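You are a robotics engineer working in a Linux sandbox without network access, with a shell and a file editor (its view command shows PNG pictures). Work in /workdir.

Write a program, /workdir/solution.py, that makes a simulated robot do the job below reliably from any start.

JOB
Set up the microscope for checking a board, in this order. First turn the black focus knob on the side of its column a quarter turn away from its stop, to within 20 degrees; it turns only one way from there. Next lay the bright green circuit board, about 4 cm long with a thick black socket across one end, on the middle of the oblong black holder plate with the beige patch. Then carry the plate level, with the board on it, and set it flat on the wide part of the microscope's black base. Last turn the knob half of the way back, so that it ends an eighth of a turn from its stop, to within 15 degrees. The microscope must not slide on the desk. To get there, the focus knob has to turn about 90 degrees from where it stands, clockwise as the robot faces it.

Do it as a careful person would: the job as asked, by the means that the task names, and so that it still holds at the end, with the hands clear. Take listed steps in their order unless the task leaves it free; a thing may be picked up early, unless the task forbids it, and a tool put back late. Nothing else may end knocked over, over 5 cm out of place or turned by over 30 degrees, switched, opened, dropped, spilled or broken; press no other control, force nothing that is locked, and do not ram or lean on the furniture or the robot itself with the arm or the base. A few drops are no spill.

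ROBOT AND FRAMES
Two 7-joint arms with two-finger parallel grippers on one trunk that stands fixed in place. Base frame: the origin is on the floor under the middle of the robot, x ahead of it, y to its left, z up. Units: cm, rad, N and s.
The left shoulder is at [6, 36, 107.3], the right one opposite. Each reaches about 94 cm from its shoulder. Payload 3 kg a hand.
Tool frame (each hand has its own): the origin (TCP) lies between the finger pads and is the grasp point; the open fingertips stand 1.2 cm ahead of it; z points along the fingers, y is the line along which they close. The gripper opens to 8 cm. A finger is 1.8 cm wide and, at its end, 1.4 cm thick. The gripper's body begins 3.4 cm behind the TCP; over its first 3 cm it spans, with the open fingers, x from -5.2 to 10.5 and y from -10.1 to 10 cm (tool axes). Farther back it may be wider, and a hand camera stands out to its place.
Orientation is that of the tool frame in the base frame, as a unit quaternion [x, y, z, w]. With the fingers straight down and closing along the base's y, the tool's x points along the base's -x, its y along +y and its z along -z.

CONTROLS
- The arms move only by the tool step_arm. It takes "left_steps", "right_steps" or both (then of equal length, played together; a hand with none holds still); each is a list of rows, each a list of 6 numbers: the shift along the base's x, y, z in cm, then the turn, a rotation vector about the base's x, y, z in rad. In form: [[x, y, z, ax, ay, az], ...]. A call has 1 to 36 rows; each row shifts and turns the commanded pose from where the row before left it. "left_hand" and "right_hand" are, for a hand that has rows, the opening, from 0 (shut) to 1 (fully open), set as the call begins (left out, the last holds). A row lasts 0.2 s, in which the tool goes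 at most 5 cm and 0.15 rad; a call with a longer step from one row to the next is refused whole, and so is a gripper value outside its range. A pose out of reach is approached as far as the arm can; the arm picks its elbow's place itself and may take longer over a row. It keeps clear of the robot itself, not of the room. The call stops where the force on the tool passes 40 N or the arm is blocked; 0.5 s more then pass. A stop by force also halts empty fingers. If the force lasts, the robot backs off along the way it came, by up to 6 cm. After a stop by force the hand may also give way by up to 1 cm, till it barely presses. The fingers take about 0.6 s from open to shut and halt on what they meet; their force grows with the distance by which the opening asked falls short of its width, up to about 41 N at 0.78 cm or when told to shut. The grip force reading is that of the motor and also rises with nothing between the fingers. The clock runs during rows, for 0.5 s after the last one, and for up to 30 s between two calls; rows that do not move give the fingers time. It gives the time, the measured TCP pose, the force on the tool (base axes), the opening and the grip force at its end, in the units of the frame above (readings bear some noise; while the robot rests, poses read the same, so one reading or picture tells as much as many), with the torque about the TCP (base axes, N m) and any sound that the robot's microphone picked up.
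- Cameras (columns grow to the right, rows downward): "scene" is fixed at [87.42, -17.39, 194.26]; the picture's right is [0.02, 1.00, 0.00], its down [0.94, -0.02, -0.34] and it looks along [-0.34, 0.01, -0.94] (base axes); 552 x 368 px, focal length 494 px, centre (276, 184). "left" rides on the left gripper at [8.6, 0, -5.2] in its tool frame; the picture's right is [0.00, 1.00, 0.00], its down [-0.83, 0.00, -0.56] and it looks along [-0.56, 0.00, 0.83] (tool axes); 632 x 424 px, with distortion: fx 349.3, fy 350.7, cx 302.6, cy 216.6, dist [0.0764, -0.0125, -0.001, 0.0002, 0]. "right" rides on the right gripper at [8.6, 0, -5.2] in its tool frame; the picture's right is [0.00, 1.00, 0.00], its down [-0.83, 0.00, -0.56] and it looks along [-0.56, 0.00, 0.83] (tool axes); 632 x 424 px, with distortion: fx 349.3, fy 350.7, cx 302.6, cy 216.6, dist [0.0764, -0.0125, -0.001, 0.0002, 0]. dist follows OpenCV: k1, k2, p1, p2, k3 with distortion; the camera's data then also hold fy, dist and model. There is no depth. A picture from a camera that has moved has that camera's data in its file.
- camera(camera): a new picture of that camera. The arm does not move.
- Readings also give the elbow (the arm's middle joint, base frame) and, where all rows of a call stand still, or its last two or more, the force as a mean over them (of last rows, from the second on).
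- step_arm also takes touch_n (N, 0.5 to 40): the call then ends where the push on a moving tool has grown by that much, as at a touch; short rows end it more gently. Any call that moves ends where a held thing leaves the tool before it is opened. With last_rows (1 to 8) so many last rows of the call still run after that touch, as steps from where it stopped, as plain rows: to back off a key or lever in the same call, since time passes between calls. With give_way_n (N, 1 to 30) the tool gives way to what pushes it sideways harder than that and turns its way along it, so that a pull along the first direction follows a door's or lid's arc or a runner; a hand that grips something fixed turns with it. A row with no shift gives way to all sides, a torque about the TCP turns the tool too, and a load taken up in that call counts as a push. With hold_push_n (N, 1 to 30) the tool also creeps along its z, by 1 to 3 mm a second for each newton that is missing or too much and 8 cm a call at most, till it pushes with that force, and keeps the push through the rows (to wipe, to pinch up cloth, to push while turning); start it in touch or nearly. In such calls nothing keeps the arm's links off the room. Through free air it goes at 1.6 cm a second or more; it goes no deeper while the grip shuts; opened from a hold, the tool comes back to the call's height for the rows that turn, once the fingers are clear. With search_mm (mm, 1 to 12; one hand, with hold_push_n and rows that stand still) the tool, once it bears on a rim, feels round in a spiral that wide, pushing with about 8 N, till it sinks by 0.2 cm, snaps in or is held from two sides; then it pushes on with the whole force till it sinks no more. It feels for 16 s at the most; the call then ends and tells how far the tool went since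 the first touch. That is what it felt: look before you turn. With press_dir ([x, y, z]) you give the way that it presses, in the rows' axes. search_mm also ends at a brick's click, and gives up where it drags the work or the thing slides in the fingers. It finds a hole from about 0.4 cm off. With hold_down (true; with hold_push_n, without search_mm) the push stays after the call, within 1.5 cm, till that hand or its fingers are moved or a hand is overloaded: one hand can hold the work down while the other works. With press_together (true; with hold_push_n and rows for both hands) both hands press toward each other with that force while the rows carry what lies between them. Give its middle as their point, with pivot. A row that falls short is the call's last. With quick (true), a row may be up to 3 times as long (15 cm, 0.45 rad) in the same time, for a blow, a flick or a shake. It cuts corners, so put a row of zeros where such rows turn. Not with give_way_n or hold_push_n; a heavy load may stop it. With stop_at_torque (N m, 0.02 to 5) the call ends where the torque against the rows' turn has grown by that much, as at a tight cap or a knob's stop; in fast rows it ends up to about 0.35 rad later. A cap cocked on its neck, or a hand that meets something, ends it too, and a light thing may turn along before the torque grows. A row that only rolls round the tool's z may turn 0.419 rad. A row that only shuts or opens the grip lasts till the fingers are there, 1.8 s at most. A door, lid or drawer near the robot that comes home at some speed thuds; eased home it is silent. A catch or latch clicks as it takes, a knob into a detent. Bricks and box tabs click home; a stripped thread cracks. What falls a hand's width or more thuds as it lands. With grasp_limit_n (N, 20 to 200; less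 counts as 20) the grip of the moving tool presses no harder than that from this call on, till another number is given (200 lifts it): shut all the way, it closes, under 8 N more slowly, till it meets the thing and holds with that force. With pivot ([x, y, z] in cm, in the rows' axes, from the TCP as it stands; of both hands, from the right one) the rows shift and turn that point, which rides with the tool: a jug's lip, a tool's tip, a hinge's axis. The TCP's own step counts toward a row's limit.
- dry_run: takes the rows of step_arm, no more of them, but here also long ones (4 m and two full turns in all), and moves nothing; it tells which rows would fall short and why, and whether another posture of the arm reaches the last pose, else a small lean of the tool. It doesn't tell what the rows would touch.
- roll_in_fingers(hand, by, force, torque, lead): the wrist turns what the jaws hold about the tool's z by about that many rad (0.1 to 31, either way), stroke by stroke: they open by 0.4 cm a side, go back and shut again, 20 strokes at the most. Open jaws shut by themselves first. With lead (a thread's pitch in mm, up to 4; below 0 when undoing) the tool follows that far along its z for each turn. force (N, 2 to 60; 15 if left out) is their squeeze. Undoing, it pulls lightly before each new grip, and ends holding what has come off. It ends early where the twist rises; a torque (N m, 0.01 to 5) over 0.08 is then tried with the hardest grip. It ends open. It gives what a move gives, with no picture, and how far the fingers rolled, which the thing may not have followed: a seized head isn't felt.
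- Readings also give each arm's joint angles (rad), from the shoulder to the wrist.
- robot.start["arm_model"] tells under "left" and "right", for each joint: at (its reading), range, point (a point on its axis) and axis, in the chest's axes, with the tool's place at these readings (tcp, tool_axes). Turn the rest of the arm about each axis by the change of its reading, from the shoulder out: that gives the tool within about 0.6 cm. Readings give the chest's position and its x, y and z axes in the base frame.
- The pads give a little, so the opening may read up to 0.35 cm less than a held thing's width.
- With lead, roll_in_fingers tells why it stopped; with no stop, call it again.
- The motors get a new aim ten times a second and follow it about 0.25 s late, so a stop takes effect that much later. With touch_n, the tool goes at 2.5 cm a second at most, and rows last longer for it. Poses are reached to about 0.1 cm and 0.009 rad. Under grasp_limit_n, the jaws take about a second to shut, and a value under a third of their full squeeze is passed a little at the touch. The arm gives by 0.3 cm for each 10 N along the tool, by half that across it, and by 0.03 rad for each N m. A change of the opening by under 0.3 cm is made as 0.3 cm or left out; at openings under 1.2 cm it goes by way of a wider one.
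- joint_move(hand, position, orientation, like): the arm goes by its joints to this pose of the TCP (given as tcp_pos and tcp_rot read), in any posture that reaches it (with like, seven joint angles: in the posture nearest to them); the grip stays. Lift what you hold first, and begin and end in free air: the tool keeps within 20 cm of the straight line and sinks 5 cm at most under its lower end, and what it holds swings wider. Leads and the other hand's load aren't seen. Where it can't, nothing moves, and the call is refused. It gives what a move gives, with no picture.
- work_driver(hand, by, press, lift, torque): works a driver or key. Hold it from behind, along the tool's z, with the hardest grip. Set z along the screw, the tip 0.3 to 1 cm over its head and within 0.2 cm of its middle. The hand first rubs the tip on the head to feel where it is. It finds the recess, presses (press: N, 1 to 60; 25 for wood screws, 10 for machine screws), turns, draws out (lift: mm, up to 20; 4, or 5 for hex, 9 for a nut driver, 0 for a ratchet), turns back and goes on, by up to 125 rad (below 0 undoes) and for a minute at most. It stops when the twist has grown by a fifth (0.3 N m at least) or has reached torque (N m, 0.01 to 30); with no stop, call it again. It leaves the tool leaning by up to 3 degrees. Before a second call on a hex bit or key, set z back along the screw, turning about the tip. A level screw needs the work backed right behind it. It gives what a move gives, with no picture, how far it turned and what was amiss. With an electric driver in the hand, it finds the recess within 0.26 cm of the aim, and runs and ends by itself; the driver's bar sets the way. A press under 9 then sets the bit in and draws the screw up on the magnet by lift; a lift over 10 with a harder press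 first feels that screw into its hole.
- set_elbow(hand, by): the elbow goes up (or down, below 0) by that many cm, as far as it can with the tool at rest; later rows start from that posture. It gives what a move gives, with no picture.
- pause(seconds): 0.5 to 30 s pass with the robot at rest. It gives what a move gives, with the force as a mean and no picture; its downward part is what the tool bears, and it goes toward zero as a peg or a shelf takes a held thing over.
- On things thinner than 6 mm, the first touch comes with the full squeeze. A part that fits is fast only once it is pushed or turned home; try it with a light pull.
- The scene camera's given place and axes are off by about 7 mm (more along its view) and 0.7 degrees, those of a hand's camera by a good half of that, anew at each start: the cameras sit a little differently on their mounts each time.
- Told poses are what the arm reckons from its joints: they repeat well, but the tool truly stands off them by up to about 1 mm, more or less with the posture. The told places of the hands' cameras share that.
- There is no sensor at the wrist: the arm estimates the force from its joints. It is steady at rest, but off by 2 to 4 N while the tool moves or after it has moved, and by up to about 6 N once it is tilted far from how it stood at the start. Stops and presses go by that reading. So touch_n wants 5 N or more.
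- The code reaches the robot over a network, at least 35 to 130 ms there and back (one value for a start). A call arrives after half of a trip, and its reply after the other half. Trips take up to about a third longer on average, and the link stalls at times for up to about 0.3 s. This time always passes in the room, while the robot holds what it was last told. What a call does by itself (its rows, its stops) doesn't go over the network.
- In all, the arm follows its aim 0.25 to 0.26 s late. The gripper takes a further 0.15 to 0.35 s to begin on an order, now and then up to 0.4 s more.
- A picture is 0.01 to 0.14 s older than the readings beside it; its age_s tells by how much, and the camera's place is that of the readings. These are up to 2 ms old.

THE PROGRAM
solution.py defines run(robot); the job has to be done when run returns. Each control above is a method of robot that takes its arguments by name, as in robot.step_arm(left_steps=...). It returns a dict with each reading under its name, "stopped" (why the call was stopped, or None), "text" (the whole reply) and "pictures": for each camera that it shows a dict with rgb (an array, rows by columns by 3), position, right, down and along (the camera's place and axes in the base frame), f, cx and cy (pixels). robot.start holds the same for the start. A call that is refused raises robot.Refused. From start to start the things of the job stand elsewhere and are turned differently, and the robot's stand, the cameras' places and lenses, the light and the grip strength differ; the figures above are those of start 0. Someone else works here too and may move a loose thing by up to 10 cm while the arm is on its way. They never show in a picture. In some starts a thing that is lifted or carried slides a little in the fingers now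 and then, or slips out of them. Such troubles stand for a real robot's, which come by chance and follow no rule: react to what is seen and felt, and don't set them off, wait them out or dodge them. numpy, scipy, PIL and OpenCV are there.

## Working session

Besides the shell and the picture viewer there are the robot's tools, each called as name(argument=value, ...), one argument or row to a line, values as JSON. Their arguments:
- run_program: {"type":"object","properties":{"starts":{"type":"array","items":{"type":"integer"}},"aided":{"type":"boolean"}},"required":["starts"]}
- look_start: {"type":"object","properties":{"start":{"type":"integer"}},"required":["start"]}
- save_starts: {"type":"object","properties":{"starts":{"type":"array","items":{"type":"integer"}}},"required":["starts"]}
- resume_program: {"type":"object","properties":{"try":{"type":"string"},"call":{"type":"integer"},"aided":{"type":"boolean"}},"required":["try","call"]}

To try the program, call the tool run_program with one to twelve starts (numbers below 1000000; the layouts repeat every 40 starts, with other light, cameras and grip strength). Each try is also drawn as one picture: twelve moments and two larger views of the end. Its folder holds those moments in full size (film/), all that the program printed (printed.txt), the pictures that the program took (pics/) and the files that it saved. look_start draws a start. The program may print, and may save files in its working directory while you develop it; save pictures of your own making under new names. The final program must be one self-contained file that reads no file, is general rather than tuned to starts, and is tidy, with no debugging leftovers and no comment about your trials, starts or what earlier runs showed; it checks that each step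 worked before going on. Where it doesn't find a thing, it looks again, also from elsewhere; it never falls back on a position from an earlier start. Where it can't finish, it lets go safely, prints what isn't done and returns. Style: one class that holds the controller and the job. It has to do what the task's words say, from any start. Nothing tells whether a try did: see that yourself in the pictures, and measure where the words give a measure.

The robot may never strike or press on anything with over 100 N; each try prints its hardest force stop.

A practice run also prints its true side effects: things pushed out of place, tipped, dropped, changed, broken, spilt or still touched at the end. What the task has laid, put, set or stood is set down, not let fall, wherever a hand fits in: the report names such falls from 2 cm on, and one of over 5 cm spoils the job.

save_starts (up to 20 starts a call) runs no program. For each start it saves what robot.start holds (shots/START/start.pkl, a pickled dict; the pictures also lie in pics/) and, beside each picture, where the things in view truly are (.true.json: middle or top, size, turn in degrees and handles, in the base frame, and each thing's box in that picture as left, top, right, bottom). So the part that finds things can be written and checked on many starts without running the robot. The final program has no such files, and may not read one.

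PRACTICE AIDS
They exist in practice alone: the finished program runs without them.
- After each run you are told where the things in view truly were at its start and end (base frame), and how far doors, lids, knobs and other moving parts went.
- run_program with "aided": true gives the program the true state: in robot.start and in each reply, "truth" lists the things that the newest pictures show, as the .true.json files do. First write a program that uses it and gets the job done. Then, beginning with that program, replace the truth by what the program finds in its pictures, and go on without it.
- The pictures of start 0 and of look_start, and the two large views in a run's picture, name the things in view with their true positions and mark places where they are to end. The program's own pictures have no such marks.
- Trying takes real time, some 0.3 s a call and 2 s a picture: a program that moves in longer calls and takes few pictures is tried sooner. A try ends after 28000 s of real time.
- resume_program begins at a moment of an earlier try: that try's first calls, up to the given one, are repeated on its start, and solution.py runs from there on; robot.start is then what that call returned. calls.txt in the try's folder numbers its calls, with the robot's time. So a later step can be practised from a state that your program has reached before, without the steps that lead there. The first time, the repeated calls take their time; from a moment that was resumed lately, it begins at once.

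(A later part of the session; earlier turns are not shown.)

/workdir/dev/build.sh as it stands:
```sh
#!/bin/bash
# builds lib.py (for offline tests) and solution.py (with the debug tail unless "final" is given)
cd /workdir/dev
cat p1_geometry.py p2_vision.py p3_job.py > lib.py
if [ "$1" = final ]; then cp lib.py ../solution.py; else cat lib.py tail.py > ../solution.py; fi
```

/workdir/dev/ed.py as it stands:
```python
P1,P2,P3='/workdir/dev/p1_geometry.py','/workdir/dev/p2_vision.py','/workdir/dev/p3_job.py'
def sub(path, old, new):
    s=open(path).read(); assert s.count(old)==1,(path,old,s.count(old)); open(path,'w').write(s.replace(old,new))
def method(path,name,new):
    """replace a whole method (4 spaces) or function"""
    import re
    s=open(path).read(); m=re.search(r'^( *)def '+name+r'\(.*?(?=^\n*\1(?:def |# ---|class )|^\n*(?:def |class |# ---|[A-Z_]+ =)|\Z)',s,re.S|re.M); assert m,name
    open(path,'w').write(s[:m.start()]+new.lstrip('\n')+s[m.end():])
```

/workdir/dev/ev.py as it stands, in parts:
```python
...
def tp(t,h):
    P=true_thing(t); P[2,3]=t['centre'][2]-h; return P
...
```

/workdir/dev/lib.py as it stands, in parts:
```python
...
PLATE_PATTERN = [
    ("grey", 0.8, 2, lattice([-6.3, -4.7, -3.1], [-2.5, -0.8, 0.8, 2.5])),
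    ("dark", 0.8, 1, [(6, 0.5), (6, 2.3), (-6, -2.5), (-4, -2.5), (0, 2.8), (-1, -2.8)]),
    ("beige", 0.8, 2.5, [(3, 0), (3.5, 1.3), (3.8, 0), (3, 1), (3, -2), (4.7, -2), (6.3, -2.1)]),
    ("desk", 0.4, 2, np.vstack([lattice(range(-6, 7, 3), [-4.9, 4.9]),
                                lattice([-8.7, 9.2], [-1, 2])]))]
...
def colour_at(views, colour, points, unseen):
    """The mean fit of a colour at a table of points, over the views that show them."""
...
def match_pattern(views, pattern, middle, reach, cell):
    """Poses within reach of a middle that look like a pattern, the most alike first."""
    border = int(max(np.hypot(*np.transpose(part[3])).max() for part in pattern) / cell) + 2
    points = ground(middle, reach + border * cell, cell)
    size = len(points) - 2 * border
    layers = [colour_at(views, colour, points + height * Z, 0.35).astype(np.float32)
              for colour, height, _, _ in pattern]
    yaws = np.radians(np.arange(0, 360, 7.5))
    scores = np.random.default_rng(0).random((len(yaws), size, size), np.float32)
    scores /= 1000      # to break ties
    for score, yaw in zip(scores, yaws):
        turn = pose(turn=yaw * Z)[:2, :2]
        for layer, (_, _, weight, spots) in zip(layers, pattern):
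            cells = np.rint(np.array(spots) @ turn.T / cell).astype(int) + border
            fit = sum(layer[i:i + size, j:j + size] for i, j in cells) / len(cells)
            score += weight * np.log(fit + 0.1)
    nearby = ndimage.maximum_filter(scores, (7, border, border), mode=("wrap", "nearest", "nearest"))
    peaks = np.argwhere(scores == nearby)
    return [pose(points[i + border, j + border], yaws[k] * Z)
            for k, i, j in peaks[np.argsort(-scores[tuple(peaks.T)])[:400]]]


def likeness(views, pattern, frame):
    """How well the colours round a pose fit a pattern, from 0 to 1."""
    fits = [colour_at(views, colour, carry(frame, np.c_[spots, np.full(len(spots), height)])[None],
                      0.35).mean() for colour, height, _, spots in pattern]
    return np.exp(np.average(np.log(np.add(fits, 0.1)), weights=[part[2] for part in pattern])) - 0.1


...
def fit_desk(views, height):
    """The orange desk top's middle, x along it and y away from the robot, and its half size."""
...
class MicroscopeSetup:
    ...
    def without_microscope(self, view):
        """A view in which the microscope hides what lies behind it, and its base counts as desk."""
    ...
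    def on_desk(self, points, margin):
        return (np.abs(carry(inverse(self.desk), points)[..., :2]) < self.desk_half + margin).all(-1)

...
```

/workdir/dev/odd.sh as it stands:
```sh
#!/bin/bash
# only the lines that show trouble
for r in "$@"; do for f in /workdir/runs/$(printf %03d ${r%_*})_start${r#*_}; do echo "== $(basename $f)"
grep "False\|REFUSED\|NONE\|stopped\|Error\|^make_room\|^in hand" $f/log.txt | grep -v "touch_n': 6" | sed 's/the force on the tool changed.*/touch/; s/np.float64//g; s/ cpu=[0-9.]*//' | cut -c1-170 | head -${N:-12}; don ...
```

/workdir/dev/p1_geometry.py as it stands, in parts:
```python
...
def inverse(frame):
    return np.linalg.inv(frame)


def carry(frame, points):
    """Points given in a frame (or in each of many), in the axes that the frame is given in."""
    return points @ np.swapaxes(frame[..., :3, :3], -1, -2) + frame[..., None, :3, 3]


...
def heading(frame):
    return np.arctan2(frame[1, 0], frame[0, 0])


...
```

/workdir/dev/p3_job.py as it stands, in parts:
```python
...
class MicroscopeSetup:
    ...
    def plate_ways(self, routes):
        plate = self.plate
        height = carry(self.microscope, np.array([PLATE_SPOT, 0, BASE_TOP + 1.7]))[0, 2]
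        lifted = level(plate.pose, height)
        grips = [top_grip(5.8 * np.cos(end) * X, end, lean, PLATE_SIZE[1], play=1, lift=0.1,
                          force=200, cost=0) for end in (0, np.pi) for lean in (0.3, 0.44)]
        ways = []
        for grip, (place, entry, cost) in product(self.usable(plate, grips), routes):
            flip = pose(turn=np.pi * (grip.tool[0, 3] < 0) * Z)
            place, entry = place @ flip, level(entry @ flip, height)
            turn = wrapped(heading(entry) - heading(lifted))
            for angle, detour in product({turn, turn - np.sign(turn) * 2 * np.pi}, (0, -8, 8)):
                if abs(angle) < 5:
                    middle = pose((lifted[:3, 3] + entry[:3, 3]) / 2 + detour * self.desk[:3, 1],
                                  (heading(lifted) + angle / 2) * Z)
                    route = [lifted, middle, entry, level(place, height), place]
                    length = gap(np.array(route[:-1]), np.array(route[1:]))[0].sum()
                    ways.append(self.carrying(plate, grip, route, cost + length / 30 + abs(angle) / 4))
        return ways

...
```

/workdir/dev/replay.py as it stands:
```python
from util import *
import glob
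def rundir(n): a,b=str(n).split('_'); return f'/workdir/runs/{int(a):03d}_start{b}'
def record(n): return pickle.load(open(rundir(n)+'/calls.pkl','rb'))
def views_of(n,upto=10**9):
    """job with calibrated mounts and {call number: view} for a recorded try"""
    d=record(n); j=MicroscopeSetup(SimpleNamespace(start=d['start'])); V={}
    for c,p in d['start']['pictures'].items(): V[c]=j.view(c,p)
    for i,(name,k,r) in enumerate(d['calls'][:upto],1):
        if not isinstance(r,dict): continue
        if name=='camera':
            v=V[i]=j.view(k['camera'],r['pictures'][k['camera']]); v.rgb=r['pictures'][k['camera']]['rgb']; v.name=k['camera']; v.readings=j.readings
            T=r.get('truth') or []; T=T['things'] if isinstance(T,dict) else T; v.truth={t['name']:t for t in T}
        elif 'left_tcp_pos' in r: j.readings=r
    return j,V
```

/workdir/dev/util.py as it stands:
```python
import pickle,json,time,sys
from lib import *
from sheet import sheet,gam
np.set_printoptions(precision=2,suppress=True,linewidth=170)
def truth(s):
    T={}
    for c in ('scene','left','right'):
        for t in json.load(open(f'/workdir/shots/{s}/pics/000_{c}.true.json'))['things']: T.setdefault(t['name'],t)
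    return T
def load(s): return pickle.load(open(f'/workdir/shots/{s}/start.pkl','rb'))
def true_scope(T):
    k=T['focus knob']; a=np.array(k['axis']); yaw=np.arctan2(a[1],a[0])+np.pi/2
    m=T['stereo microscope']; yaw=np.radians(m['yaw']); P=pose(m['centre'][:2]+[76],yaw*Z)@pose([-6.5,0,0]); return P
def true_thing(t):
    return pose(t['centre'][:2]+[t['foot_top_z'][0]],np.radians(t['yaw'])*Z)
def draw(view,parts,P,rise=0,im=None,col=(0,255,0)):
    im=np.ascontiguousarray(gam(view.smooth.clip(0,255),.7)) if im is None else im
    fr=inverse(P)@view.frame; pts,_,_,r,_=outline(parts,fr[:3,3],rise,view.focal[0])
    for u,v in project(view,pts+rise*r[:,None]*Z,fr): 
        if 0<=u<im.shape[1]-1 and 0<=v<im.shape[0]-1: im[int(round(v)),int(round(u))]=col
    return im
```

View /workdir/pics/v.png

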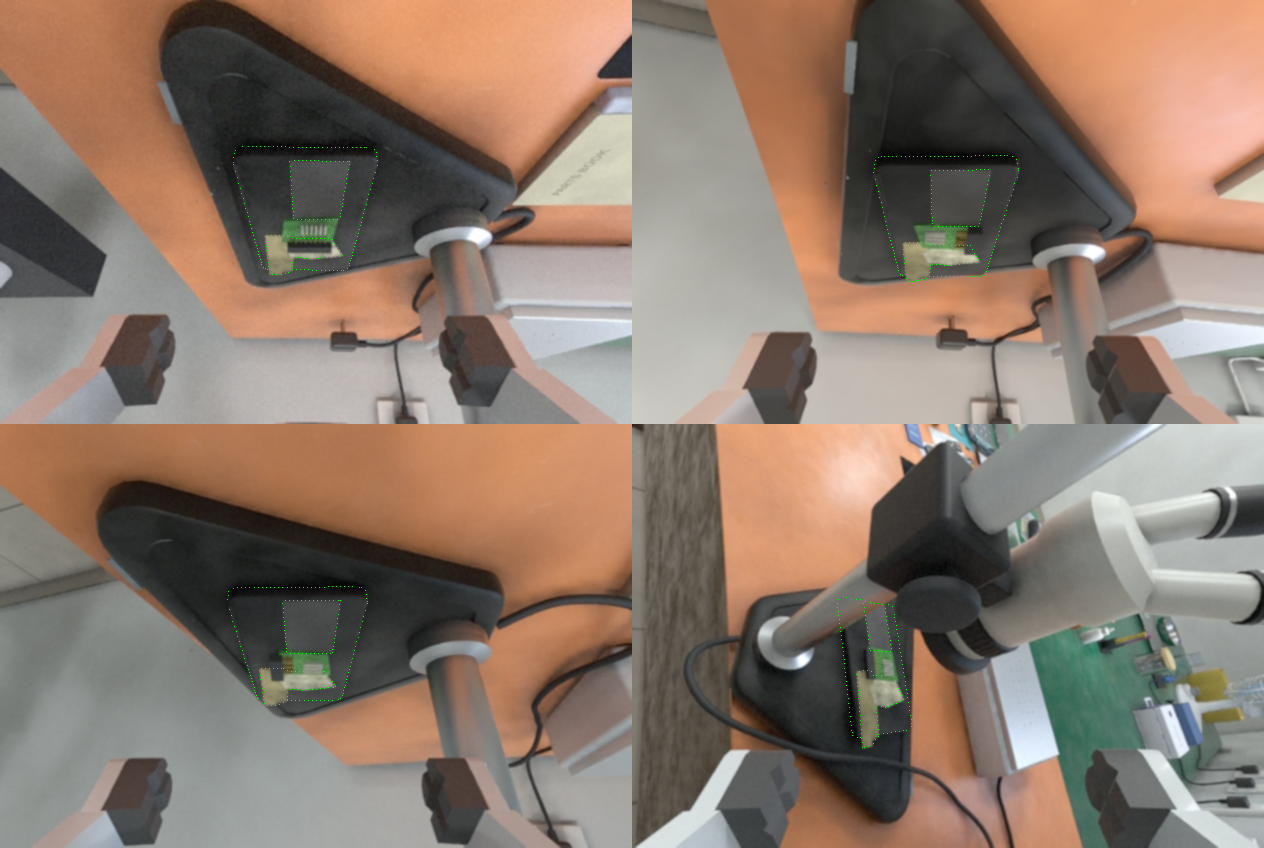

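```bash
cd /workdir/dev && cat > t16.py <<'EOF'
from ev import *
for run,k in (('12_36',123),('11_9',116)):
    j,V=views_of(run,k+1); s=int(run.split('_')[1])%40
    j.desk,j.desk_half=fit_desk([V[c] for c in('scene','left','right')],76); j.microscope=true_scope(truth(s)); j.desk_height=j.microscope[2,3]=75.87; j.rise=1.5
    v=j.without_microscope(V[k]); T=v.truth; P=tp(T['black board holder'],.6)
    print(run,P[:3,3],likeness([v],PLATE_PATTERN,P),[(c,round(float(colour_at([v],c,carry(P,np.c_[sp,np.full(len(sp),h)])[None],.35).mean()),2)) for c,h,_,sp in PLATE_PATTERN])
    for m in match_pattern([v],PLATE_PATTERN,P[:3,3]+[2,-3,0],12,.5)[:10]:
        a=inverse(P)@m; print('  ',a[:3,3],'%.0f'%np.degrees(heading(a)),'%.2f'%likeness([v],PLATE_PATTERN,m),j.on_desk(m[:3,3],1))
EOF
OMP_NUM_THREADS=1 timeout 300 python3 t16.py
```

```text
12_36 [ 74.  -20.7  77.5] 0.8500000512049777 [('grey', 0.85), ('dark', 0.85), ('beige', 0.85), ('desk', 0.85)]
   [-0.21 -0.98  0.  ] 11 0.85 [ True]
   [ 4.4  -0.94  0.  ] 93 0.57 [ True]
   [-8.41 -5.88  0.  ] -117 0.62 [ True]
   [0.58 7.54 0.  ] 48 0.61 [ True]
   [-3.48 12.5   0.  ] 115 0.60 [ True]
   [ 5.57 -9.87  0.  ] -87 0.57 [ True]
   [ 3.96 11.43  0.  ] -117 0.52 [ True]
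   [-8.8   1.87  0.  ] -154 0.46 [ True]
   [13.18 11.51  0.  ] 153 0.43 [ True]
11_9 [ 75.9 -21.7  77.5] 0.7358132623709879 [('grey', 0.71), ('dark', 0.77), ('beige', 0.8), ('desk', 0.67)]
   [ 7.  -0.5  0. ] 180 0.84 [ True]
   [0.5 1.5 0. ] -15 0.80 [ True]
   [ 4. -5.  0.] 112 0.77 [ True]
   [ 3.  -3.5  0. ] 68 0.72 [ True]
   [ 7. -8.  0.] -45 0.57 [ True]
   [14.5 -2.5  0. ] -0 0.57 [ True]
   [15. -3.  0.] -38 0.56 [ True]
   [10. -7.  0.] -105 0.54 [ True]
   [-4.   6.5  0. ] 82 0.52 [ True]
   [-1.  13.5  0. ] -150 0.46 [ True]
```

```bash
cd /workdir/dev && python3 - <<'EOF'
from ed import *
sub(P2,'''    layers = [colour_at(views, colour, points + height * Z, 0.35).astype(np.float32)
              for colour, height, _, _ in pattern]
''','''    layers = [cv2.blur(colour_at(views, colour, points + height * Z, 0.35).astype(np.float32), (3, 3))
              for colour, height, _, _ in pattern]
''')
EOF
./build.sh;  OMP_NUM_THREADS=1 timeout 570 python3 ev.py '012_start[1-368]' '012_start36' '012_start16' '011_start[0479]' '011_start36' | cut -c1-260 | sed 's/ sh .*| miss/ miss/'
```

```text
p desk far 56 miss 0 wrong 0 err [ 0.    0.06 -0.13] sd [0.22 0.18 0.01] yaw 0.3 []
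p desk near 81 miss 0 wrong 0 err [-0.01 -0.01 -0.11] sd [0.08 0.09 0.08] yaw 0.4 []
p desk graze 21 miss 2 wrong 0 err [-0.1  -0.11 -0.13] sd [0.21 0.09 0.03] yaw 0.6 [('12_1', 110), ('12_2', 105)]
p base far 6 miss 3 wrong 0 err [ 0.25 -0.04 -0.09] sd [0.03 0.12 0.01] yaw 0.0 [('11_7', 138), ('11_9', 116), ('11_9', 124)]
p base near 11 miss 1 wrong 0 err [-0.08 -0.02 -0.12] sd [0.2  0.1  0.04] yaw 0.4 [('12_6', 162)]
b desk far 41 miss 0 wrong 0 err [-0.08 -0.05 -0.06] sd [0.22 0.19 0.  ] yaw 0.8 []
b desk near 29 miss 0 wrong 0 err [-0.08 -0.06 -0.11] sd [0.1  0.1  0.03] yaw 0.6 []
b plate near 78 miss 0 wrong 0 err [ 0.02 -0.02 -0.05] sd [0.1  0.1  0.05] yaw 0.7 []
b plate graze 40 miss 16 wrong 6 err [-0.09 -0.01 -0.09] sd [0.15 0.41 0.06] yaw 2.5 [('12_1', 110), ('12_1', 113), ('12_1', 116)]
b base far 6 miss 0 wrong 0 err [-0.11  0.03 -0.01] sd [0.15 0.2  0.01] yaw 0.7 []
b base near 11 miss 0 wrong 0 err [-0.05 -0.03 -0.03] sd [0.08 0.18 0.03] yaw 0.6 []
b base graze 15 miss 7 wrong 3 err [-0.13 -0.25 -0.09] sd [0.08 0.45 0.05] yaw 2.2 [('12_1', 119), ('12_2', 114), ('12_2', 117)]
```

```bash
cd /workdir/dev && (OMP_NUM_THREADS=1 timeout 570 python3 t4.py "range(0,40,2)" > o1.txt 2>&1 & OMP_NUM_THREADS=1 timeout 570 python3 t4.py "range(1,40,2)" > o2.txt 2>&1; wait); sort -n o1.txt o2.txt | sed 's/K\/[^|]*| //; s/| K\/.*lean[-0-9]*//' | cut -c1-150
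```

```text
0 B l c6.2 h2.6 l14 m0.86 g4.5 | P r c8.4 h1.2 l9 m0.42 t25 e9,9 s2.1  7s
1 B l c1.4 h13.5 l16 m1.05 g0.0 | P l c5.7 h2.0 l6 m0.47 t25 e9,-8 s-1.5  4s
2 B r c2.7 h4.0 l15 m0.50 g0.0 | P r c4.6 h2.0 l10 m0.51 t25 e9,-8 s-1.5  3s
3 B l c1.3 h11.9 l15 m0.78 g0.0 | P l c4.2 h2.0 l7 m0.64 t25 e9,-8 s-1.5  3s
4 B l c3.2 h12.5 l11 m0.27 g1.5 | P l c7.0 h1.3 l6 m0.30 t25 e9,-8 s-0.8  5s
5 B l c2.7 h11.8 l16 m0.84 g0.0 | P l c7.1 h1.2 l7 m0.59 t25 e10,22 s2.1  3s
6 B r c2.3 h4.0 l8 m0.66 g0.0 | P l c4.7 h2.0 l7 m0.71 t25 e9,-8 s-1.5  6s
7 B l c1.6 h4.0 l8 m0.36 g0.0 | P l c9.2 h1.2 l4 m0.24 t25 e18,17 s2.1  5s
8 B l c1.5 h6.1 l10 m0.32 g0.0 | P l c7.4 h1.2 l11 m0.48 t25 e9,9 s2.1  4s
9 B l c1.4 h8.6 l16 m0.91 g0.0 | P r c15.7 h0.5 l5 m0.20 t25 e9,8 s1.5  3s
10 B l c1.9 h4.8 l15 m0.62 g0.0 | P l c4.3 h2.0 l6 m0.55 t25 e9,-8 s-1.5  3s
11 B r c1.3 h7.2 l9 m0.70 g0.0 | P l c8.5 h1.2 l7 m0.61 t25 e9,9 s2.1  6s
12 B l c1.7 h5.6 l9 m0.56 g0.0 | P l c4.5 h2.0 l8 m0.53 t25 e9,-8 s-1.5  3s
13 B l c1.6 h7.3 l16 m0.59 g0.0 | P r c8.2 h2.0 l10 m0.35 t25 e9,-8 s-1.5  4s
14 B l c1.3 h2.3 l16 m0.84 g0.0 | P l c6.7 h1.4 l9 m0.48 t17 e9,-9 s-2.1  2s
15 B l c2.6 h1.4 l16 m0.80 g0.0 | P l c3.8 h2.0 l9 m0.80 t25 e9,-9 s-1.5  3s
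16 B l c1.0 h6.1 l16 m0.51 g0.0 | P l c4.5 h2.0 l6 m0.65 t25 e9,-8 s-1.5  3s
17 B l c1.7 h5.6 l10 m0.65 g0.0 | P l c3.7 h2.0 l7 m0.74 t25 e9,-8 s-1.5  3s
18 B l c1.4 h6.0 l16 m0.94 g0.0 | P l c5.3 h2.0 l7 m0.54 t25 e10,-22 s-1.5  4s
19 B l c0.9 h5.5 l16 m0.91 g0.0 | P l c5.0 h2.0 l12 m0.49 t25 e9,-9 s-1.5  3s
20 B l c3.6 h5.3 l7 m0.24 g1.5 | P l c5.3 h2.0 l8 m0.33 t25 e9,-8 s-1.5  4s
21 B r c1.2 h11.0 l11 m0.47 g0.0 | P r c4.7 h2.0 l10 m0.42 t25 e9,-8 s-1.5  5s
22 B l c2.2 h19.5 l16 m0.95 g0.0 | P r c10.0 h2.2 l10 m0.39 t25 e9,-9 s-2.1  4s
23 B r c0.9 h12.4 l16 m0.94 g0.0 | P r c6.7 h2.0 l11 m0.35 t25 e9,-8 s-1.5  4s
24 B l c0.9 h5.8 l12 m0.88 g0.0 | P l c3.9 h2.0 l7 m0.48 t25 e9,-8 s-1.5  3s
25 B l c0.9 h10.7 l16 m0.79 g0.0 | P l c4.4 h2.0 l6 m0.68 t25 e9,-8 s-1.5  4s
26 B l c1.6 h19.6 l12 m0.38 g0.0 | P l c7.7 h1.2 l6 m0.62 t25 e9,9 s2.1  4s
27 B l c1.1 h5.9 l16 m0.62 g0.0 | P l c4.4 h2.0 l7 m0.82 t25 e9,-8 s-1.5  4s
28 B l c1.0 h4.3 l16 m0.67 g0.0 | P l c4.5 h2.0 l6 m0.47 t25 e10,-22 s-1.5  5s
29 B r c1.0 h4.3 l14 m0.77 g0.0 | P r c5.4 h2.0 l10 m0.52 t25 e9,-8 s-1.5  3s
30 B l c1.0 h6.8 l12 m0.79 g0.0 | P l c4.5 h2.0 l10 m0.48 t25 e9,-8 s-1.5  3s
31 B l c2.2 h6.5 l8 m0.24 g0.0 | P l c4.6 h2.0 l7 m0.55 t25 e9,-8 s-1.5  4s
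32 B l c1.0 h11.0 l16 m0.76 g0.0 | P l c5.0 h2.0 l10 m0.43 t25 e9,-9 s-1.5  4s
33 B l c1.4 h6.0 l16 m0.88 g0.0 | P l c5.2 h2.0 l9 m0.47 t25 e9,-8 s-1.5  4s
34 B l c2.4 h9.7 l9 m0.25 g0.0 | P l c5.1 h2.0 l7 m0.28 t25 e9,-8 s-1.5  5s
35 B l c0.9 h5.2 l16 m0.93 g0.0 | P l c4.2 h2.0 l7 m0.61 t25 e9,-8 s-1.5  3s
36 B l c1.4 h9.1 l16 m0.78 g0.0 | P l c7.0 h1.4 l7 m0.53 t25 e18,-16 s-0.8  3s
37 B l c0.9 h14.4 l16 m0.88 g0.0 | P l c5.7 h2.0 l10 m0.25 t25 e9,-8 s-1.5  4s
38 B l c1.3 h6.1 l15 m0.67 g0.0 | P l c4.6 h2.0 l6 m0.85 t25 e10,-22 s-1.5  4s
39 B l c1.7 h2.1 l16 m0.82 g0.0 | P l c4.2 h2.0 l6 m0.71 t25 e18,-16 s-1.5  3s
```

```bash
cd /workdir/dev && sed -i 's/top_grip(5.8 \* np.cos(end)/top_grip(6.2 * np.cos(end)/' p3_job.py && ./build.sh && (OMP_NUM_THREADS=1 timeout 570 python3 t4.py "[0,4,5,7,8,22]" > o1.txt 2>&1 & OMP_NUM_THREADS=1 timeout 570 python3 t4.py "[9,11,13,26,36,9]" > o2.txt 2>&1; wait); sort -n o1.txt o2.txt | sed 's/K\/[^|]*| //; s/| K\/.*lean[-0-9]*//' | cut -c1-150
```

```text
0 B l c6.2 h2.6 l14 m0.86 g4.5 | P r c7.7 h1.6 l8 m0.39 t25 e9,9 s2.1  4s
4 B l c3.2 h12.5 l11 m0.27 g1.5 | P l c7.4 h1.7 l5 m0.16 t25 e9,-8 s-0.8  5s
5 B l c2.7 h11.8 l16 m0.84 g0.0 | P l c6.1 h1.6 l7 m0.60 t25 e10,22 s2.1  3s
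7 B l c1.6 h4.0 l8 m0.36 g0.0 | P l c8.5 h1.6 l4 m0.23 t25 e18,17 s2.1  5s
8 B l c1.5 h6.1 l10 m0.32 g0.0 | P l c6.5 h1.6 l11 m0.48 t25 e9,9 s2.1  4s
9 B l c1.4 h8.6 l16 m0.91 g0.0 | P r c14.7 h0.9 l5 m0.19 t25 e9,8 s1.5  3s
9 B l c1.4 h8.6 l16 m0.91 g0.0 | P r c14.7 h0.9 l5 m0.19 t25 e9,8 s1.5  4s
11 B r c1.3 h7.2 l9 m0.70 g0.0 | P l c7.5 h1.6 l7 m0.73 t25 e9,9 s2.1  6s
13 B l c1.6 h7.3 l16 m0.59 g0.0 | P r c7.8 h2.3 l10 m0.37 t25 e9,-8 s-1.5  4s
22 B l c2.2 h19.5 l16 m0.95 g0.0 | P r c9.6 h1.9 l12 m0.50 t17 e9,-9 s-2.1  4s
26 B l c1.6 h19.6 l12 m0.38 g0.0 | P l c6.7 h1.6 l7 m0.63 t25 e9,9 s2.1  4s
36 B l c1.4 h9.1 l16 m0.78 g0.0 | P l c6.5 h2.0 l7 m0.57 t25 e18,-16 s-1.5  3s
```

run_program(
  starts=[19,21,23,24,25,27,29,30,12,20],
  aided=true,
)

```text
start 19: the program ran to its end; ended at 226 s after 142 calls; force stops 0; side effects: none; picture: runs/013_start19/film.png
truly, at the start (base frame, cm): focus knob middle [90.5, 4.6, 96.0], turned to -0.0 degrees (shut 0.0, open 300.0); green test board middle [62.7, 25.5, 76.3], turned 82.0 degrees; board holder top [70.1, 19.8, 76.8], turned -128.0 degrees; black board holder middle [69.8, 20.0, 76.5], turned -128.0 degrees; stereo microscope middle [89.9, -3.1, 92.6], turned -127.0 degrees
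truly, at the end (base frame, cm): focus knob middle [90.5, 4.6, 96.8], turned to 45.4 degrees (shut 0.0, open 300.0); green test board middle [86.8, -4.9, 78.8], turned 143.0 degrees; board holder top [87.2, -4.8, 78.4], turned -37.0 degrees; black board holder middle [87.0, -5.2, 78.1], turned -37.0 degrees; stereo microscope middle [89.9, -3.1, 92.6], turned -127.0 degrees
truly, parts that move: focus knob turns from 0 (shut) to 300 (open) degrees: -0 at the start, -0 to 89.8 on the way, 45.4 at the end; microscope light key slides from 0 (shut) to 2 (open) mm: -0 at the start, -0 to -0 on the way, -0 at the end; microscope head slides from 0 (shut) to 50 (open) mm: -0 at the start, -0 to 15 on the way, 7.6 at the end; alcohol pump dish slides from 0 (shut) to 6 (open) mm: -0 at the start, -0 to -0 on the way, -0 at the end; first organiser lid turns from 0 (shut) to 120 (open) degrees: -0 at the start, -0 to -0 on the way, -0 at the end
The microscope is set up.

start 21: the program ran to its end; ended at 290 s after 183 calls; force stops 0; side effects: none; picture: runs/013_start21/film.png
truly, at the start (base frame, cm): focus knob middle [70.9, -22.4, 96.0], turned to -0.0 degrees (shut 0.0, open 300.0); green test board middle [50.9, 22.2, 76.3], turned 136.0 degrees; board holder top [57.3, 6.7, 76.8], turned 36.0 degrees; black board holder middle [57.5, 6.4, 76.5], turned 36.0 degrees; stereo microscope middle [64.4, -26.5, 92.6], turned -180.0 degrees; microscope light key middle [70.9, -26.5, 109.4], slid to -0.0 (shut 0.0, open 0.2); microscope head middle [62.7, -27.1, 97.2], slid to -0.0 (shut 0.0, open 5.0)
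truly, at the end (base frame, cm): focus knob middle [70.9, -22.4, 96.7], turned to 44.4 degrees (shut 0.0, open 300.0); green test board middle [61.1, -25.8, 78.8], turned 0.0 degrees; board holder top [61.4, -25.8, 78.4], turned -90.0 degrees; black board holder middle [61.0, -25.8, 78.1], turned -90.0 degrees; stereo microscope middle [64.4, -26.5, 92.6], turned -180.0 degrees; microscope head middle [62.7, -27.1, 97.9], slid to 0.74 (shut 0.0, open 5.0); microscope light key middle [70.9, -26.5, 109.4], slid to -0.0 (shut 0.0, open 0.2)
truly, parts that move: focus knob turns from 0 (shut) to 300 (open) degrees: -0 at the start, -0 to 89.3 on the way, 44.4 at the end; microscope light key slides from 0 (shut) to 2 (open) mm: -0 at the start, -0 to -0 on the way, -0 at the end; microscope head slides from 0 (shut) to 50 (open) mm: -0 at the start, -0 to 14.9 on the way, 7.4 at the end; alcohol pump dish slides from 0 (shut) to 6 (open) mm: -0 at the start, -0 to -0 on the way, -0 at the end; first organiser lid turns from 0 (shut) to 120 (open) degrees: -0 at the start, -0 to -0 on the way, -0 at the end; second organiser lid turns from 0 (shut) to 120 (open) degrees: -0 at the start, -0 to -0 on the way, -0 at the end; third organiser lid turns from 0 (shut) to 120 (open) degrees: -0 at the start, -0 to -0 on the way, -0 at the end; fourth organiser lid turns from 0 (shut) to 120 (open) degrees: -0 at the start, -0 to -0 on the way, -0 at the end
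The microscope is set up.

start 23: the program ran to its end; ended at 268 s after 162 calls; force stops 0; side effects: none; picture: runs/013_start23/film.png
truly, at the start (base frame, cm): focus knob middle [94.3, -8.1, 96.0], turned to -0.0 degrees (shut 0.0, open 300.0); green test board middle [52.0, 12.9, 76.3], turned 154.0 degrees; board holder top [58.7, 2.2, 76.8], turned -24.0 degrees; black board holder middle [58.5, 1.8, 76.5], turned -24.0 degrees; stereo microscope middle [92.6, -15.6, 92.6], turned -135.0 degrees
truly, at the end (base frame, cm): focus knob middle [94.3, -8.1, 96.7], turned to 44.2 degrees (shut 0.0, open 300.0); green test board middle [89.8, -16.6, 78.8], turned 150.0 degrees; board holder top [89.8, -16.4, 78.4], turned -31.0 degrees; black board holder middle [89.6, -16.8, 78.1], turned -31.0 degrees; stereo microscope middle [92.6, -15.6, 92.6], turned -135.0 degrees
truly, parts that move: focus knob turns from 0 (shut) to 300 (open) degrees: -0 at the start, -0 to 90.1 on the way, 44.2 at the end; microscope head slides from 0 (shut) to 50 (open) mm: -0 at the start, -0 to 15 on the way, 7.4 at the end; microscope light key slides from 0 (shut) to 2 (open) mm: -0 at the start, -0 to -0 on the way, -0 at the end; alcohol pump dish slides from 0 (shut) to 6 (open) mm: -0 at the start, -0 to -0 on the way, -0 at the end; first organiser lid turns from 0 (shut) to 120 (open) degrees: -0 at the start, -0 to -0 on the way, -0 at the end; second organiser lid turns from 0 (shut) to 120 (open) degrees: -0 at the start, -0 to -0 on the way, -0 at the end; third organiser lid turns from 0 (shut) to 120 (open) degrees: -0 at the start, -0 to -0 on the way, -0 at the end; fourth organiser lid turns from 0 (shut) to 120 (open) degrees: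 -0 at the start, -0 to -0 on the way, -0 at the end
The microscope is set up.

start 24: the program ran to its end; ended at 206 s after 122 calls; force stops 0; side effects: none; picture: runs/013_start24/film.png
truly, at the start (base frame, cm): focus knob middle [74.0, -19.9, 96.0], turned to -0.0 degrees (shut 0.0, open 300.0); green test board middle [72.5, 41.0, 76.3], turned 73.0 degrees; board holder top [65.6, 0.5, 76.8], turned 150.0 degrees; black board holder middle [65.8, 0.8, 76.5], turned 150.0 degrees; stereo microscope middle [67.1, -23.3, 92.6], turned 174.0 degrees; microscope light key middle [73.6, -24.0, 109.4], slid to -0.0 (shut 0.0, open 0.2); microscope head middle [65.4, -23.7, 97.2], slid to -0.0 (shut 0.0, open 5.0)
truly, at the end (base frame, cm): focus knob middle [74.0, -19.9, 96.8], turned to 44.6 degrees (shut 0.0, open 300.0); green test board middle [63.9, -22.5, 78.8], turned -6.0 degrees; board holder top [63.5, -22.5, 78.4], turned 84.0 degrees; black board holder middle [63.9, -22.5, 78.1], turned 84.0 degrees; stereo microscope middle [67.1, -23.3, 92.6], turned 174.0 degrees; microscope head middle [65.4, -23.7, 97.9], slid to 0.74 (shut 0.0, open 5.0)
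truly, parts that move: focus knob turns from 0 (shut) to 300 (open) degrees: -0 at the start, -0 to 89 on the way, 44.6 at the end; microscope light key slides from 0 (shut) to 2 (open) mm: -0 at the start, -0 to -0 on the way, -0 at the end; microscope head slides from 0 (shut) to 50 (open) mm: -0 at the start, -0 to 14.8 on the way, 7.4 at the end; alcohol pump dish slides from 0 (shut) to 6 (open) mm: -0 at the start, -0 to -0 on the way, -0 at the end; first organiser lid turns from 0 (shut) to 120 (open) degrees: -0 at the start, -0 to -0 on the way, -0 at the end; second organiser lid turns from 0 (shut) to 120 (open) degrees: -0 at the start, -0 to -0 on the way, -0 at the end
The microscope is set up.

start 25: the program ran to its end; ended at 229 s after 136 calls; force stops 0; side effects: none; picture: runs/013_start25/film.png
truly, at the start (base frame, cm): focus knob middle [70.0, -17.2, 96.0], turned to -0.0 degrees (shut 0.0, open 300.0); green test board middle [62.6, 42.2, 76.3], turned -103.0 degrees; board holder top [56.5, 16.7, 76.8], turned -95.0 degrees; black board holder middle [56.1, 16.7, 76.5], turned -95.0 degrees; stereo microscope middle [62.5, -19.1, 92.6], turned 162.0 degrees; microscope light key middle [68.7, -21.1, 109.4], slid to -0.0 (shut 0.0, open 0.2); microscope head middle [60.7, -19.1, 97.2], slid to -0.0 (shut 0.0, open 5.0)
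truly, at the end (base frame, cm): focus knob middle [70.0, -17.2, 96.7], turned to 43.5 degrees (shut 0.0, open 300.0); green test board middle [59.6, -17.5, 78.8], turned 161.0 degrees; board holder top [59.9, -17.6, 78.4], turned -108.0 degrees; black board holder middle [59.6, -17.5, 78.1], turned -108.0 degrees; stereo microscope middle [62.5, -19.1, 92.6], turned 162.0 degrees; microscope light key middle [68.7, -21.1, 109.4], slid to -0.0 (shut 0.0, open 0.2); microscope head middle [60.7, -19.1, 97.9], slid to 0.72 (shut 0.0, open 5.0)
truly, parts that move: focus knob turns from 0 (shut) to 300 (open) degrees: -0 at the start, -0 to 89.4 on the way, 43.5 at the end; microscope light key slides from 0 (shut) to 2 (open) mm: -0 at the start, -0 to -0 on the way, -0 at the end; microscope head slides from 0 (shut) to 50 (open) mm: -0 at the start, -0 to 14.9 on the way, 7.2 at the end; alcohol pump dish slides from 0 (shut) to 6 (open) mm: -0 at the start, -0 to -0 on the way, -0 at the end; first organiser lid turns from 0 (shut) to 120 (open) degrees: -0 at the start, -0 to -0 on the way, -0 at the end; second organiser lid turns from 0 (shut) to 120 (open) degrees: -0 at the start, -0 to -0 on the way, -0 at the end; third organiser lid turns from 0 (shut) to 120 (open) degrees: -0 at the start, -0 to -0 on the way, -0 at the end; fifth organiser lid turns from 0 (shut) to 120 (open) degrees: -0 at the start, -0 to -0 on the way, -0 at the end
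The microscope is set up.

start 27: the program ran to its end; ended at 207 s after 126 calls; force stops 0; side effects: none; picture: runs/013_start27/film.png
truly, at the start (base frame, cm): focus knob middle [68.8, -10.5, 96.0], turned to -0.0 degrees (shut 0.0, open 300.0); green test board middle [55.8, 26.0, 76.3], turned -146.0 degrees; board holder top [58.3, 13.0, 76.8], turned -166.0 degrees; black board holder middle [58.2, 13.4, 76.5], turned -166.0 degrees; stereo microscope middle [63.0, -15.6, 92.6], turned -171.0 degrees; microscope light key middle [69.4, -14.5, 109.4], slid to -0.0 (shut 0.0, open 0.2); microscope head middle [61.4, -16.4, 97.2], slid to -0.0 (shut 0.0, open 5.0)
truly, at the end (base frame, cm): focus knob middle [68.8, -10.5, 96.8], turned to 44.6 degrees (shut 0.0, open 300.0); green test board middle [59.7, -15.6, 78.8], turned -81.0 degrees; board holder top [59.9, -15.6, 78.4], turned -81.0 degrees; black board holder middle [59.5, -15.6, 78.1], turned -81.0 degrees; stereo microscope middle [63.0, -15.6, 92.6], turned -171.0 degrees; microscope head middle [61.4, -16.4, 97.9], slid to 0.74 (shut 0.0, open 5.0); microscope light key middle [69.4, -14.5, 109.4], slid to -0.0 (shut 0.0, open 0.2)
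truly, parts that move: focus knob turns from 0 (shut) to 300 (open) degrees: -0 at the start, -0 to 90.1 on the way, 44.6 at the end; microscope light key slides from 0 (shut) to 2 (open) mm: -0 at the start, -0 to -0 on the way, -0 at the end; microscope head slides from 0 (shut) to 50 (open) mm: -0 at the start, -0 to 15 on the way, 7.4 at the end; first organiser lid turns from 0 (shut) to 120 (open) degrees: -0 at the start, -0 to -0 on the way, -0 at the end; second organiser lid turns from 0 (shut) to 120 (open) degrees: -0 at the start, -0 to -0 on the way, -0 at the end
The microscope is set up.

start 29: the program ran to its end; ended at 303 s after 205 calls; force stops 0; side effects: none; picture: runs/013_start29/film.png
truly, at the start (base frame, cm): focus knob middle [94.3, -15.2, 96.0], turned to -0.0 degrees (shut 0.0, open 300.0); green test board middle [51.3, 19.9, 76.3], turned -166.0 degrees; board holder top [64.0, 3.0, 76.8], turned 28.0 degrees; black board holder middle [64.2, 2.7, 76.5], turned 28.0 degrees; stereo microscope middle [92.6, -22.7, 92.6], turned -135.0 degrees; alcohol pump dish middle [66.5, 23.3, 83.8], slid to -0.0 (shut 0.0, open 0.6)
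truly, at the end (base frame, cm): focus knob middle [94.3, -15.2, 96.7], turned to 43.6 degrees (shut 0.0, open 300.0); green test board middle [89.5, -23.5, 78.8], turned 136.0 degrees; board holder top [89.3, -23.6, 78.4], turned -45.0 degrees; black board holder middle [89.0, -23.9, 78.1], turned -45.0 degrees; stereo microscope middle [92.6, -22.7, 92.6], turned -135.0 degrees
truly, parts that move: focus knob turns from 0 (shut) to 300 (open) degrees: -0 at the start, -0 to 89.9 on the way, 43.6 at the end; alcohol pump dish slides from 0 (shut) to 6 (open) mm: -0 at the start, -0 to -0 on the way, -0 at the end; microscope head slides from 0 (shut) to 50 (open) mm: -0 at the start, -0 to 15 on the way, 7.3 at the end; microscope light key slides from 0 (shut) to 2 (open) mm: -0 at the start, -0 to -0 on the way, -0 at the end; first organiser lid turns from 0 (shut) to 120 (open) degrees: -0 at the start, -0 to -0 on the way, -0 at the end; second organiser lid turns from 0 (shut) to 120 (open) degrees: -0 at the start, -0 to -0 on the way, -0 at the end; third organiser lid turns from 0 (shut) to 120 (open) degrees: -0 at the start, -0 to -0 on the way, -0 at the end; fifth organiser lid turns from 0 (shut) to 120 (open) degrees: -0 at the start, -0 to -0 on the way, -0 at the end
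The microscope is set up.

start 30: the program ran to its end; ended at 221 s after 126 calls; force stops 0; side effects: none; picture: runs/013_start30/film.png
truly, at the start (base frame, cm): focus knob middle [80.9, -12.4, 96.0], turned to -0.0 degrees (shut 0.0, open 300.0); green test board middle [63.4, 16.5, 76.3], turned 156.0 degrees; board holder top [73.5, 7.1, 76.8], turned 6.0 degrees; black board holder middle [73.5, 6.7, 76.5], turned 6.0 degrees; stereo microscope middle [74.4, -16.5, 92.6], turned -180.0 degrees; microscope light key middle [80.9, -16.5, 109.4], slid to -0.0 (shut 0.0, open 0.2); microscope head middle [72.7, -17.1, 97.2], slid to -0.0 (shut 0.0, open 5.0)
truly, at the end (base frame, cm): focus knob middle [80.9, -12.4, 96.7], turned to 42.4 degrees (shut 0.0, open 300.0); green test board middle [71.4, -15.9, 78.8], turned -1.0 degrees; board holder top [71.4, -15.9, 78.4], turned -90.0 degrees; black board holder middle [71.0, -15.9, 78.1], turned -90.0 degrees; stereo microscope middle [74.4, -16.5, 92.6], turned -180.0 degrees
truly, parts that move: focus knob turns from 0 (shut) to 300 (open) degrees: -0 at the start, -0 to 88.2 on the way, 42.4 at the end; microscope light key slides from 0 (shut) to 2 (open) mm: -0 at the start, -0 to -0 on the way, -0 at the end; microscope head slides from 0 (shut) to 50 (open) mm: -0 at the start, -0 to 14.7 on the way, 7.1 at the end; alcohol pump dish slides from 0 (shut) to 6 (open) mm: -0 at the start, -0 to -0 on the way, -0 at the end; first organiser lid turns from 0 (shut) to 120 (open) degrees: -0 at the start, -0 to -0 on the way, -0 at the end
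The microscope is set up.

start 12: the program ran to its end; ended at 216 s after 125 calls; force stops 0; side effects: none; picture: runs/013_start12/film.png
truly, at the start (base frame, cm): focus knob middle [76.2, -11.6, 96.0], turned to -0.0 degrees (shut 0.0, open 300.0); green test board middle [72.4, 22.5, 76.3], turned 39.0 degrees; board holder top [78.7, 10.3, 76.8], turned 84.0 degrees; black board holder middle [79.1, 10.2, 76.5], turned 84.0 degrees; stereo microscope middle [69.4, -15.2, 92.6], turned 176.0 degrees; microscope light key middle [75.9, -15.6, 109.4], slid to -0.0 (shut 0.0, open 0.2); microscope head middle [67.6, -15.6, 97.2], slid to -0.0 (shut 0.0, open 5.0)
truly, at the end (base frame, cm): focus knob middle [76.2, -11.6, 96.7], turned to 44.1 degrees (shut 0.0, open 300.0); green test board middle [65.4, -14.1, 78.8], turned 174.0 degrees; board holder top [65.4, -14.2, 78.4], turned 85.0 degrees; black board holder middle [65.8, -14.2, 78.1], turned 85.0 degrees; stereo microscope middle [69.4, -15.2, 92.6], turned 176.0 degrees
truly, parts that move: focus knob turns from 0 (shut) to 300 (open) degrees: -0 at the start, -0 to 90 on the way, 44.1 at the end; microscope light key slides from 0 (shut) to 2 (open) mm: -0 at the start, -0 to -0 on the way, -0 at the end; microscope head slides from 0 (shut) to 50 (open) mm: -0 at the start, -0 to 15 on the way, 7.3 at the end; alcohol pump dish slides from 0 (shut) to 6 (open) mm: -0 at the start, -0 to -0 on the way, -0 at the end; first organiser lid turns from 0 (shut) to 120 (open) degrees: -0 at the start, -0 to -0 on the way, -0 at the end; second organiser lid turns from 0 (shut) to 120 (open) degrees: -0 at the start, -0 to -0 on the way, -0 at the end; third organiser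 lid turns from 0 (shut) to 120 (open) degrees: -0 at the start, -0 to -0 on the way, -0 at the end
The microscope is set up.

start 20: the program ran to its end; ended at 206 s after 125 calls; force stops 0; side effects: none; picture: runs/013_start20/film.png
truly, at the start (base frame, cm): focus knob middle [60.4, 41.8, 96.0], turned to -0.0 degrees (shut 0.0, open 300.0); green test board middle [31.2, 55.5, 76.3], turned -28.0 degrees; board holder top [43.3, 56.7, 76.8], turned 43.0 degrees; black board holder middle [43.6, 56.4, 76.5], turned 43.0 degrees; stereo microscope middle [57.9, 34.5, 92.6], turned -142.0 degrees; microscope light key middle [62.9, 38.6, 109.4], slid to -0.0 (shut 0.0, open 0.2); microscope head middle [56.8, 33.0, 97.2], slid to -0.0 (shut 0.0, open 5.0)
truly, at the end (base frame, cm): focus knob middle [60.4, 41.8, 96.7], turned to 44.3 degrees (shut 0.0, open 300.0); green test board middle [54.4, 33.0, 78.8], turned 37.0 degrees; board holder top [54.3, 32.8, 78.4], turned 128.0 degrees; black board holder middle [54.6, 33.1, 78.1], turned 128.0 degrees; stereo microscope middle [57.9, 34.5, 92.6], turned -142.0 degrees; microscope light key middle [62.9, 38.6, 109.4], slid to -0.0 (shut 0.0, open 0.2); microscope head middle [56.8, 33.0, 97.9], slid to 0.74 (shut 0.0, open 5.0)
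truly, parts that move: focus knob turns from 0 (shut) to 300 (open) degrees: -0 at the start, -0 to 89.2 on the way, 44.3 at the end; microscope light key slides from 0 (shut) to 2 (open) mm: -0 at the start, -0 to -0 on the way, -0 at the end; microscope head slides from 0 (shut) to 50 (open) mm: -0 at the start, -0 to 14.9 on the way, 7.4 at the end; alcohol pump dish slides from 0 (shut) to 6 (open) mm: -0 at the start, -0 to -0 on the way, -0 at the end; first organiser lid turns from 0 (shut) to 120 (open) degrees: -0 at the start, -0 to -0 on the way, -0 at the end; second organiser lid turns from 0 (shut) to 120 (open) degrees: -0 at the start, -0 to -0 on the way, -0 at the end; fifth organiser lid turns from 0 (shut) to 120 (open) degrees: -0 at the start, -0 to -0 on the way, -0 at the end
The microscope is set up.
```

```bash
cd /workdir/dev && N=10 ./odd.sh 13_{19,21,23,24,25,27,29,30,12,20}; cat > fin.py <<'EOF'
"""final true offsets from the last truth in each aided try"""
from replay import *
import os
for g in sys.argv[1:]:
  for f in sorted(glob.glob(f'/workdir/runs/{g}/calls.pkl')):
    d=pickle.load(open(f,'rb')); L={}
    for n,k,r in d['calls']:
        if n=='camera':
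            T=r.get('truth') or []; T=T['things'] if isinstance(T,dict) else T
            L.update({t['name']:t for t in T})
    if 'green test board' not in L: continue
    P,B=true_thing(L['black board holder']),true_thing(L['green test board']); M=true_scope(truth(int(f.split('start')[1].split('/')[0])%40))
    print(os.path.dirname(f)[-12:],'board in plate',(inverse(P)@B)[:2,3],'tilt',L['green test board']['tilt'],'plate in scope',(inverse(M)@P)[:2,3],'%.0f'%np.degrees(heading(inverse(M)@P)),'tilt',L['black board holder']['tilt'])
EOF
python3 fin.py '013_*'
```

```text
== 013_start19
== 013_start21
in hand sag None
in hand sag None
  [91] stopped step_arm {'touch_n': 10} stopped in row 7 (right hand): touch
in hand sag None
take_back [98] t=159 False holder plate 3
in hand sag 4.3
in hand sag 4.7
in hand sag 4.7
== 013_start23
== 013_start24
== 013_start25
locate [53] t=92 circuit board False (62.69,42.25,75.85|-103.1 t0.0)
take [54] t=93 circuit board False width 4.9
== 013_start27
== 013_start29
  [111] stopped step_arm {'touch_n': 10} stopped in row 7 (right hand): the held thing left the tool; the commanded pose is now the measured one
in hand sag 2.8
take_back [118] t=179 False holder plate 2
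in hand sag 4.0
  [139] stopped step_arm {'touch_n': 10} stopped in row 6 (right hand): the held thing left the tool; the commanded pose is now the measured one
in hand sag None
take_back [146] t=216 False holder plate 3
== 013_start30
== 013_start12
in hand sag 4.7
in hand sag 4.7
in hand sag 4.7
== 013_start20
in hand sag 4.4
in hand sag 4.4
in hand sag None
/013_start12 board in plate [0.06 0.41] tilt 1 plate in scope [10.16 -0.75] -91 tilt 0
/013_start19 board in plate [-0.34  0.12] tilt 1 plate in scope [ 9.92 -1.05] 90 tilt 0
/013_start20 board in plate [0.04 0.22] tilt 1 plate in scope [ 9.96 -0.93] -90 tilt 0
/013_start21 board in plate [0.  0.1] tilt 1 plate in scope [ 9.9 -0.7] 90 tilt 0
/013_start23 board in plate [0.07 0.27] tilt 1 plate in scope [ 9.47 -1.27] 104 tilt 0
/013_start24 board in plate [-0.  0.] tilt 1 plate in scope [ 9.77 -0.46] -90 tilt 0
/013_start25 board in plate [0. 0.] tilt 1 plate in scope [ 9.75 -0.63] 90 tilt 0
/013_start27 board in plate [0.03 0.2 ] tilt 1 plate in scope [ 9.96 -0.55] 90 tilt 0
/013_start29 board in plate [0.07 0.64] tilt 0 plate in scope [ 9.89 -1.7 ] 90 tilt 0
/013_start30 board in plate [0.  0.4] tilt 1 plate in scope [ 9.9 -0.6] 90 tilt 0
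```

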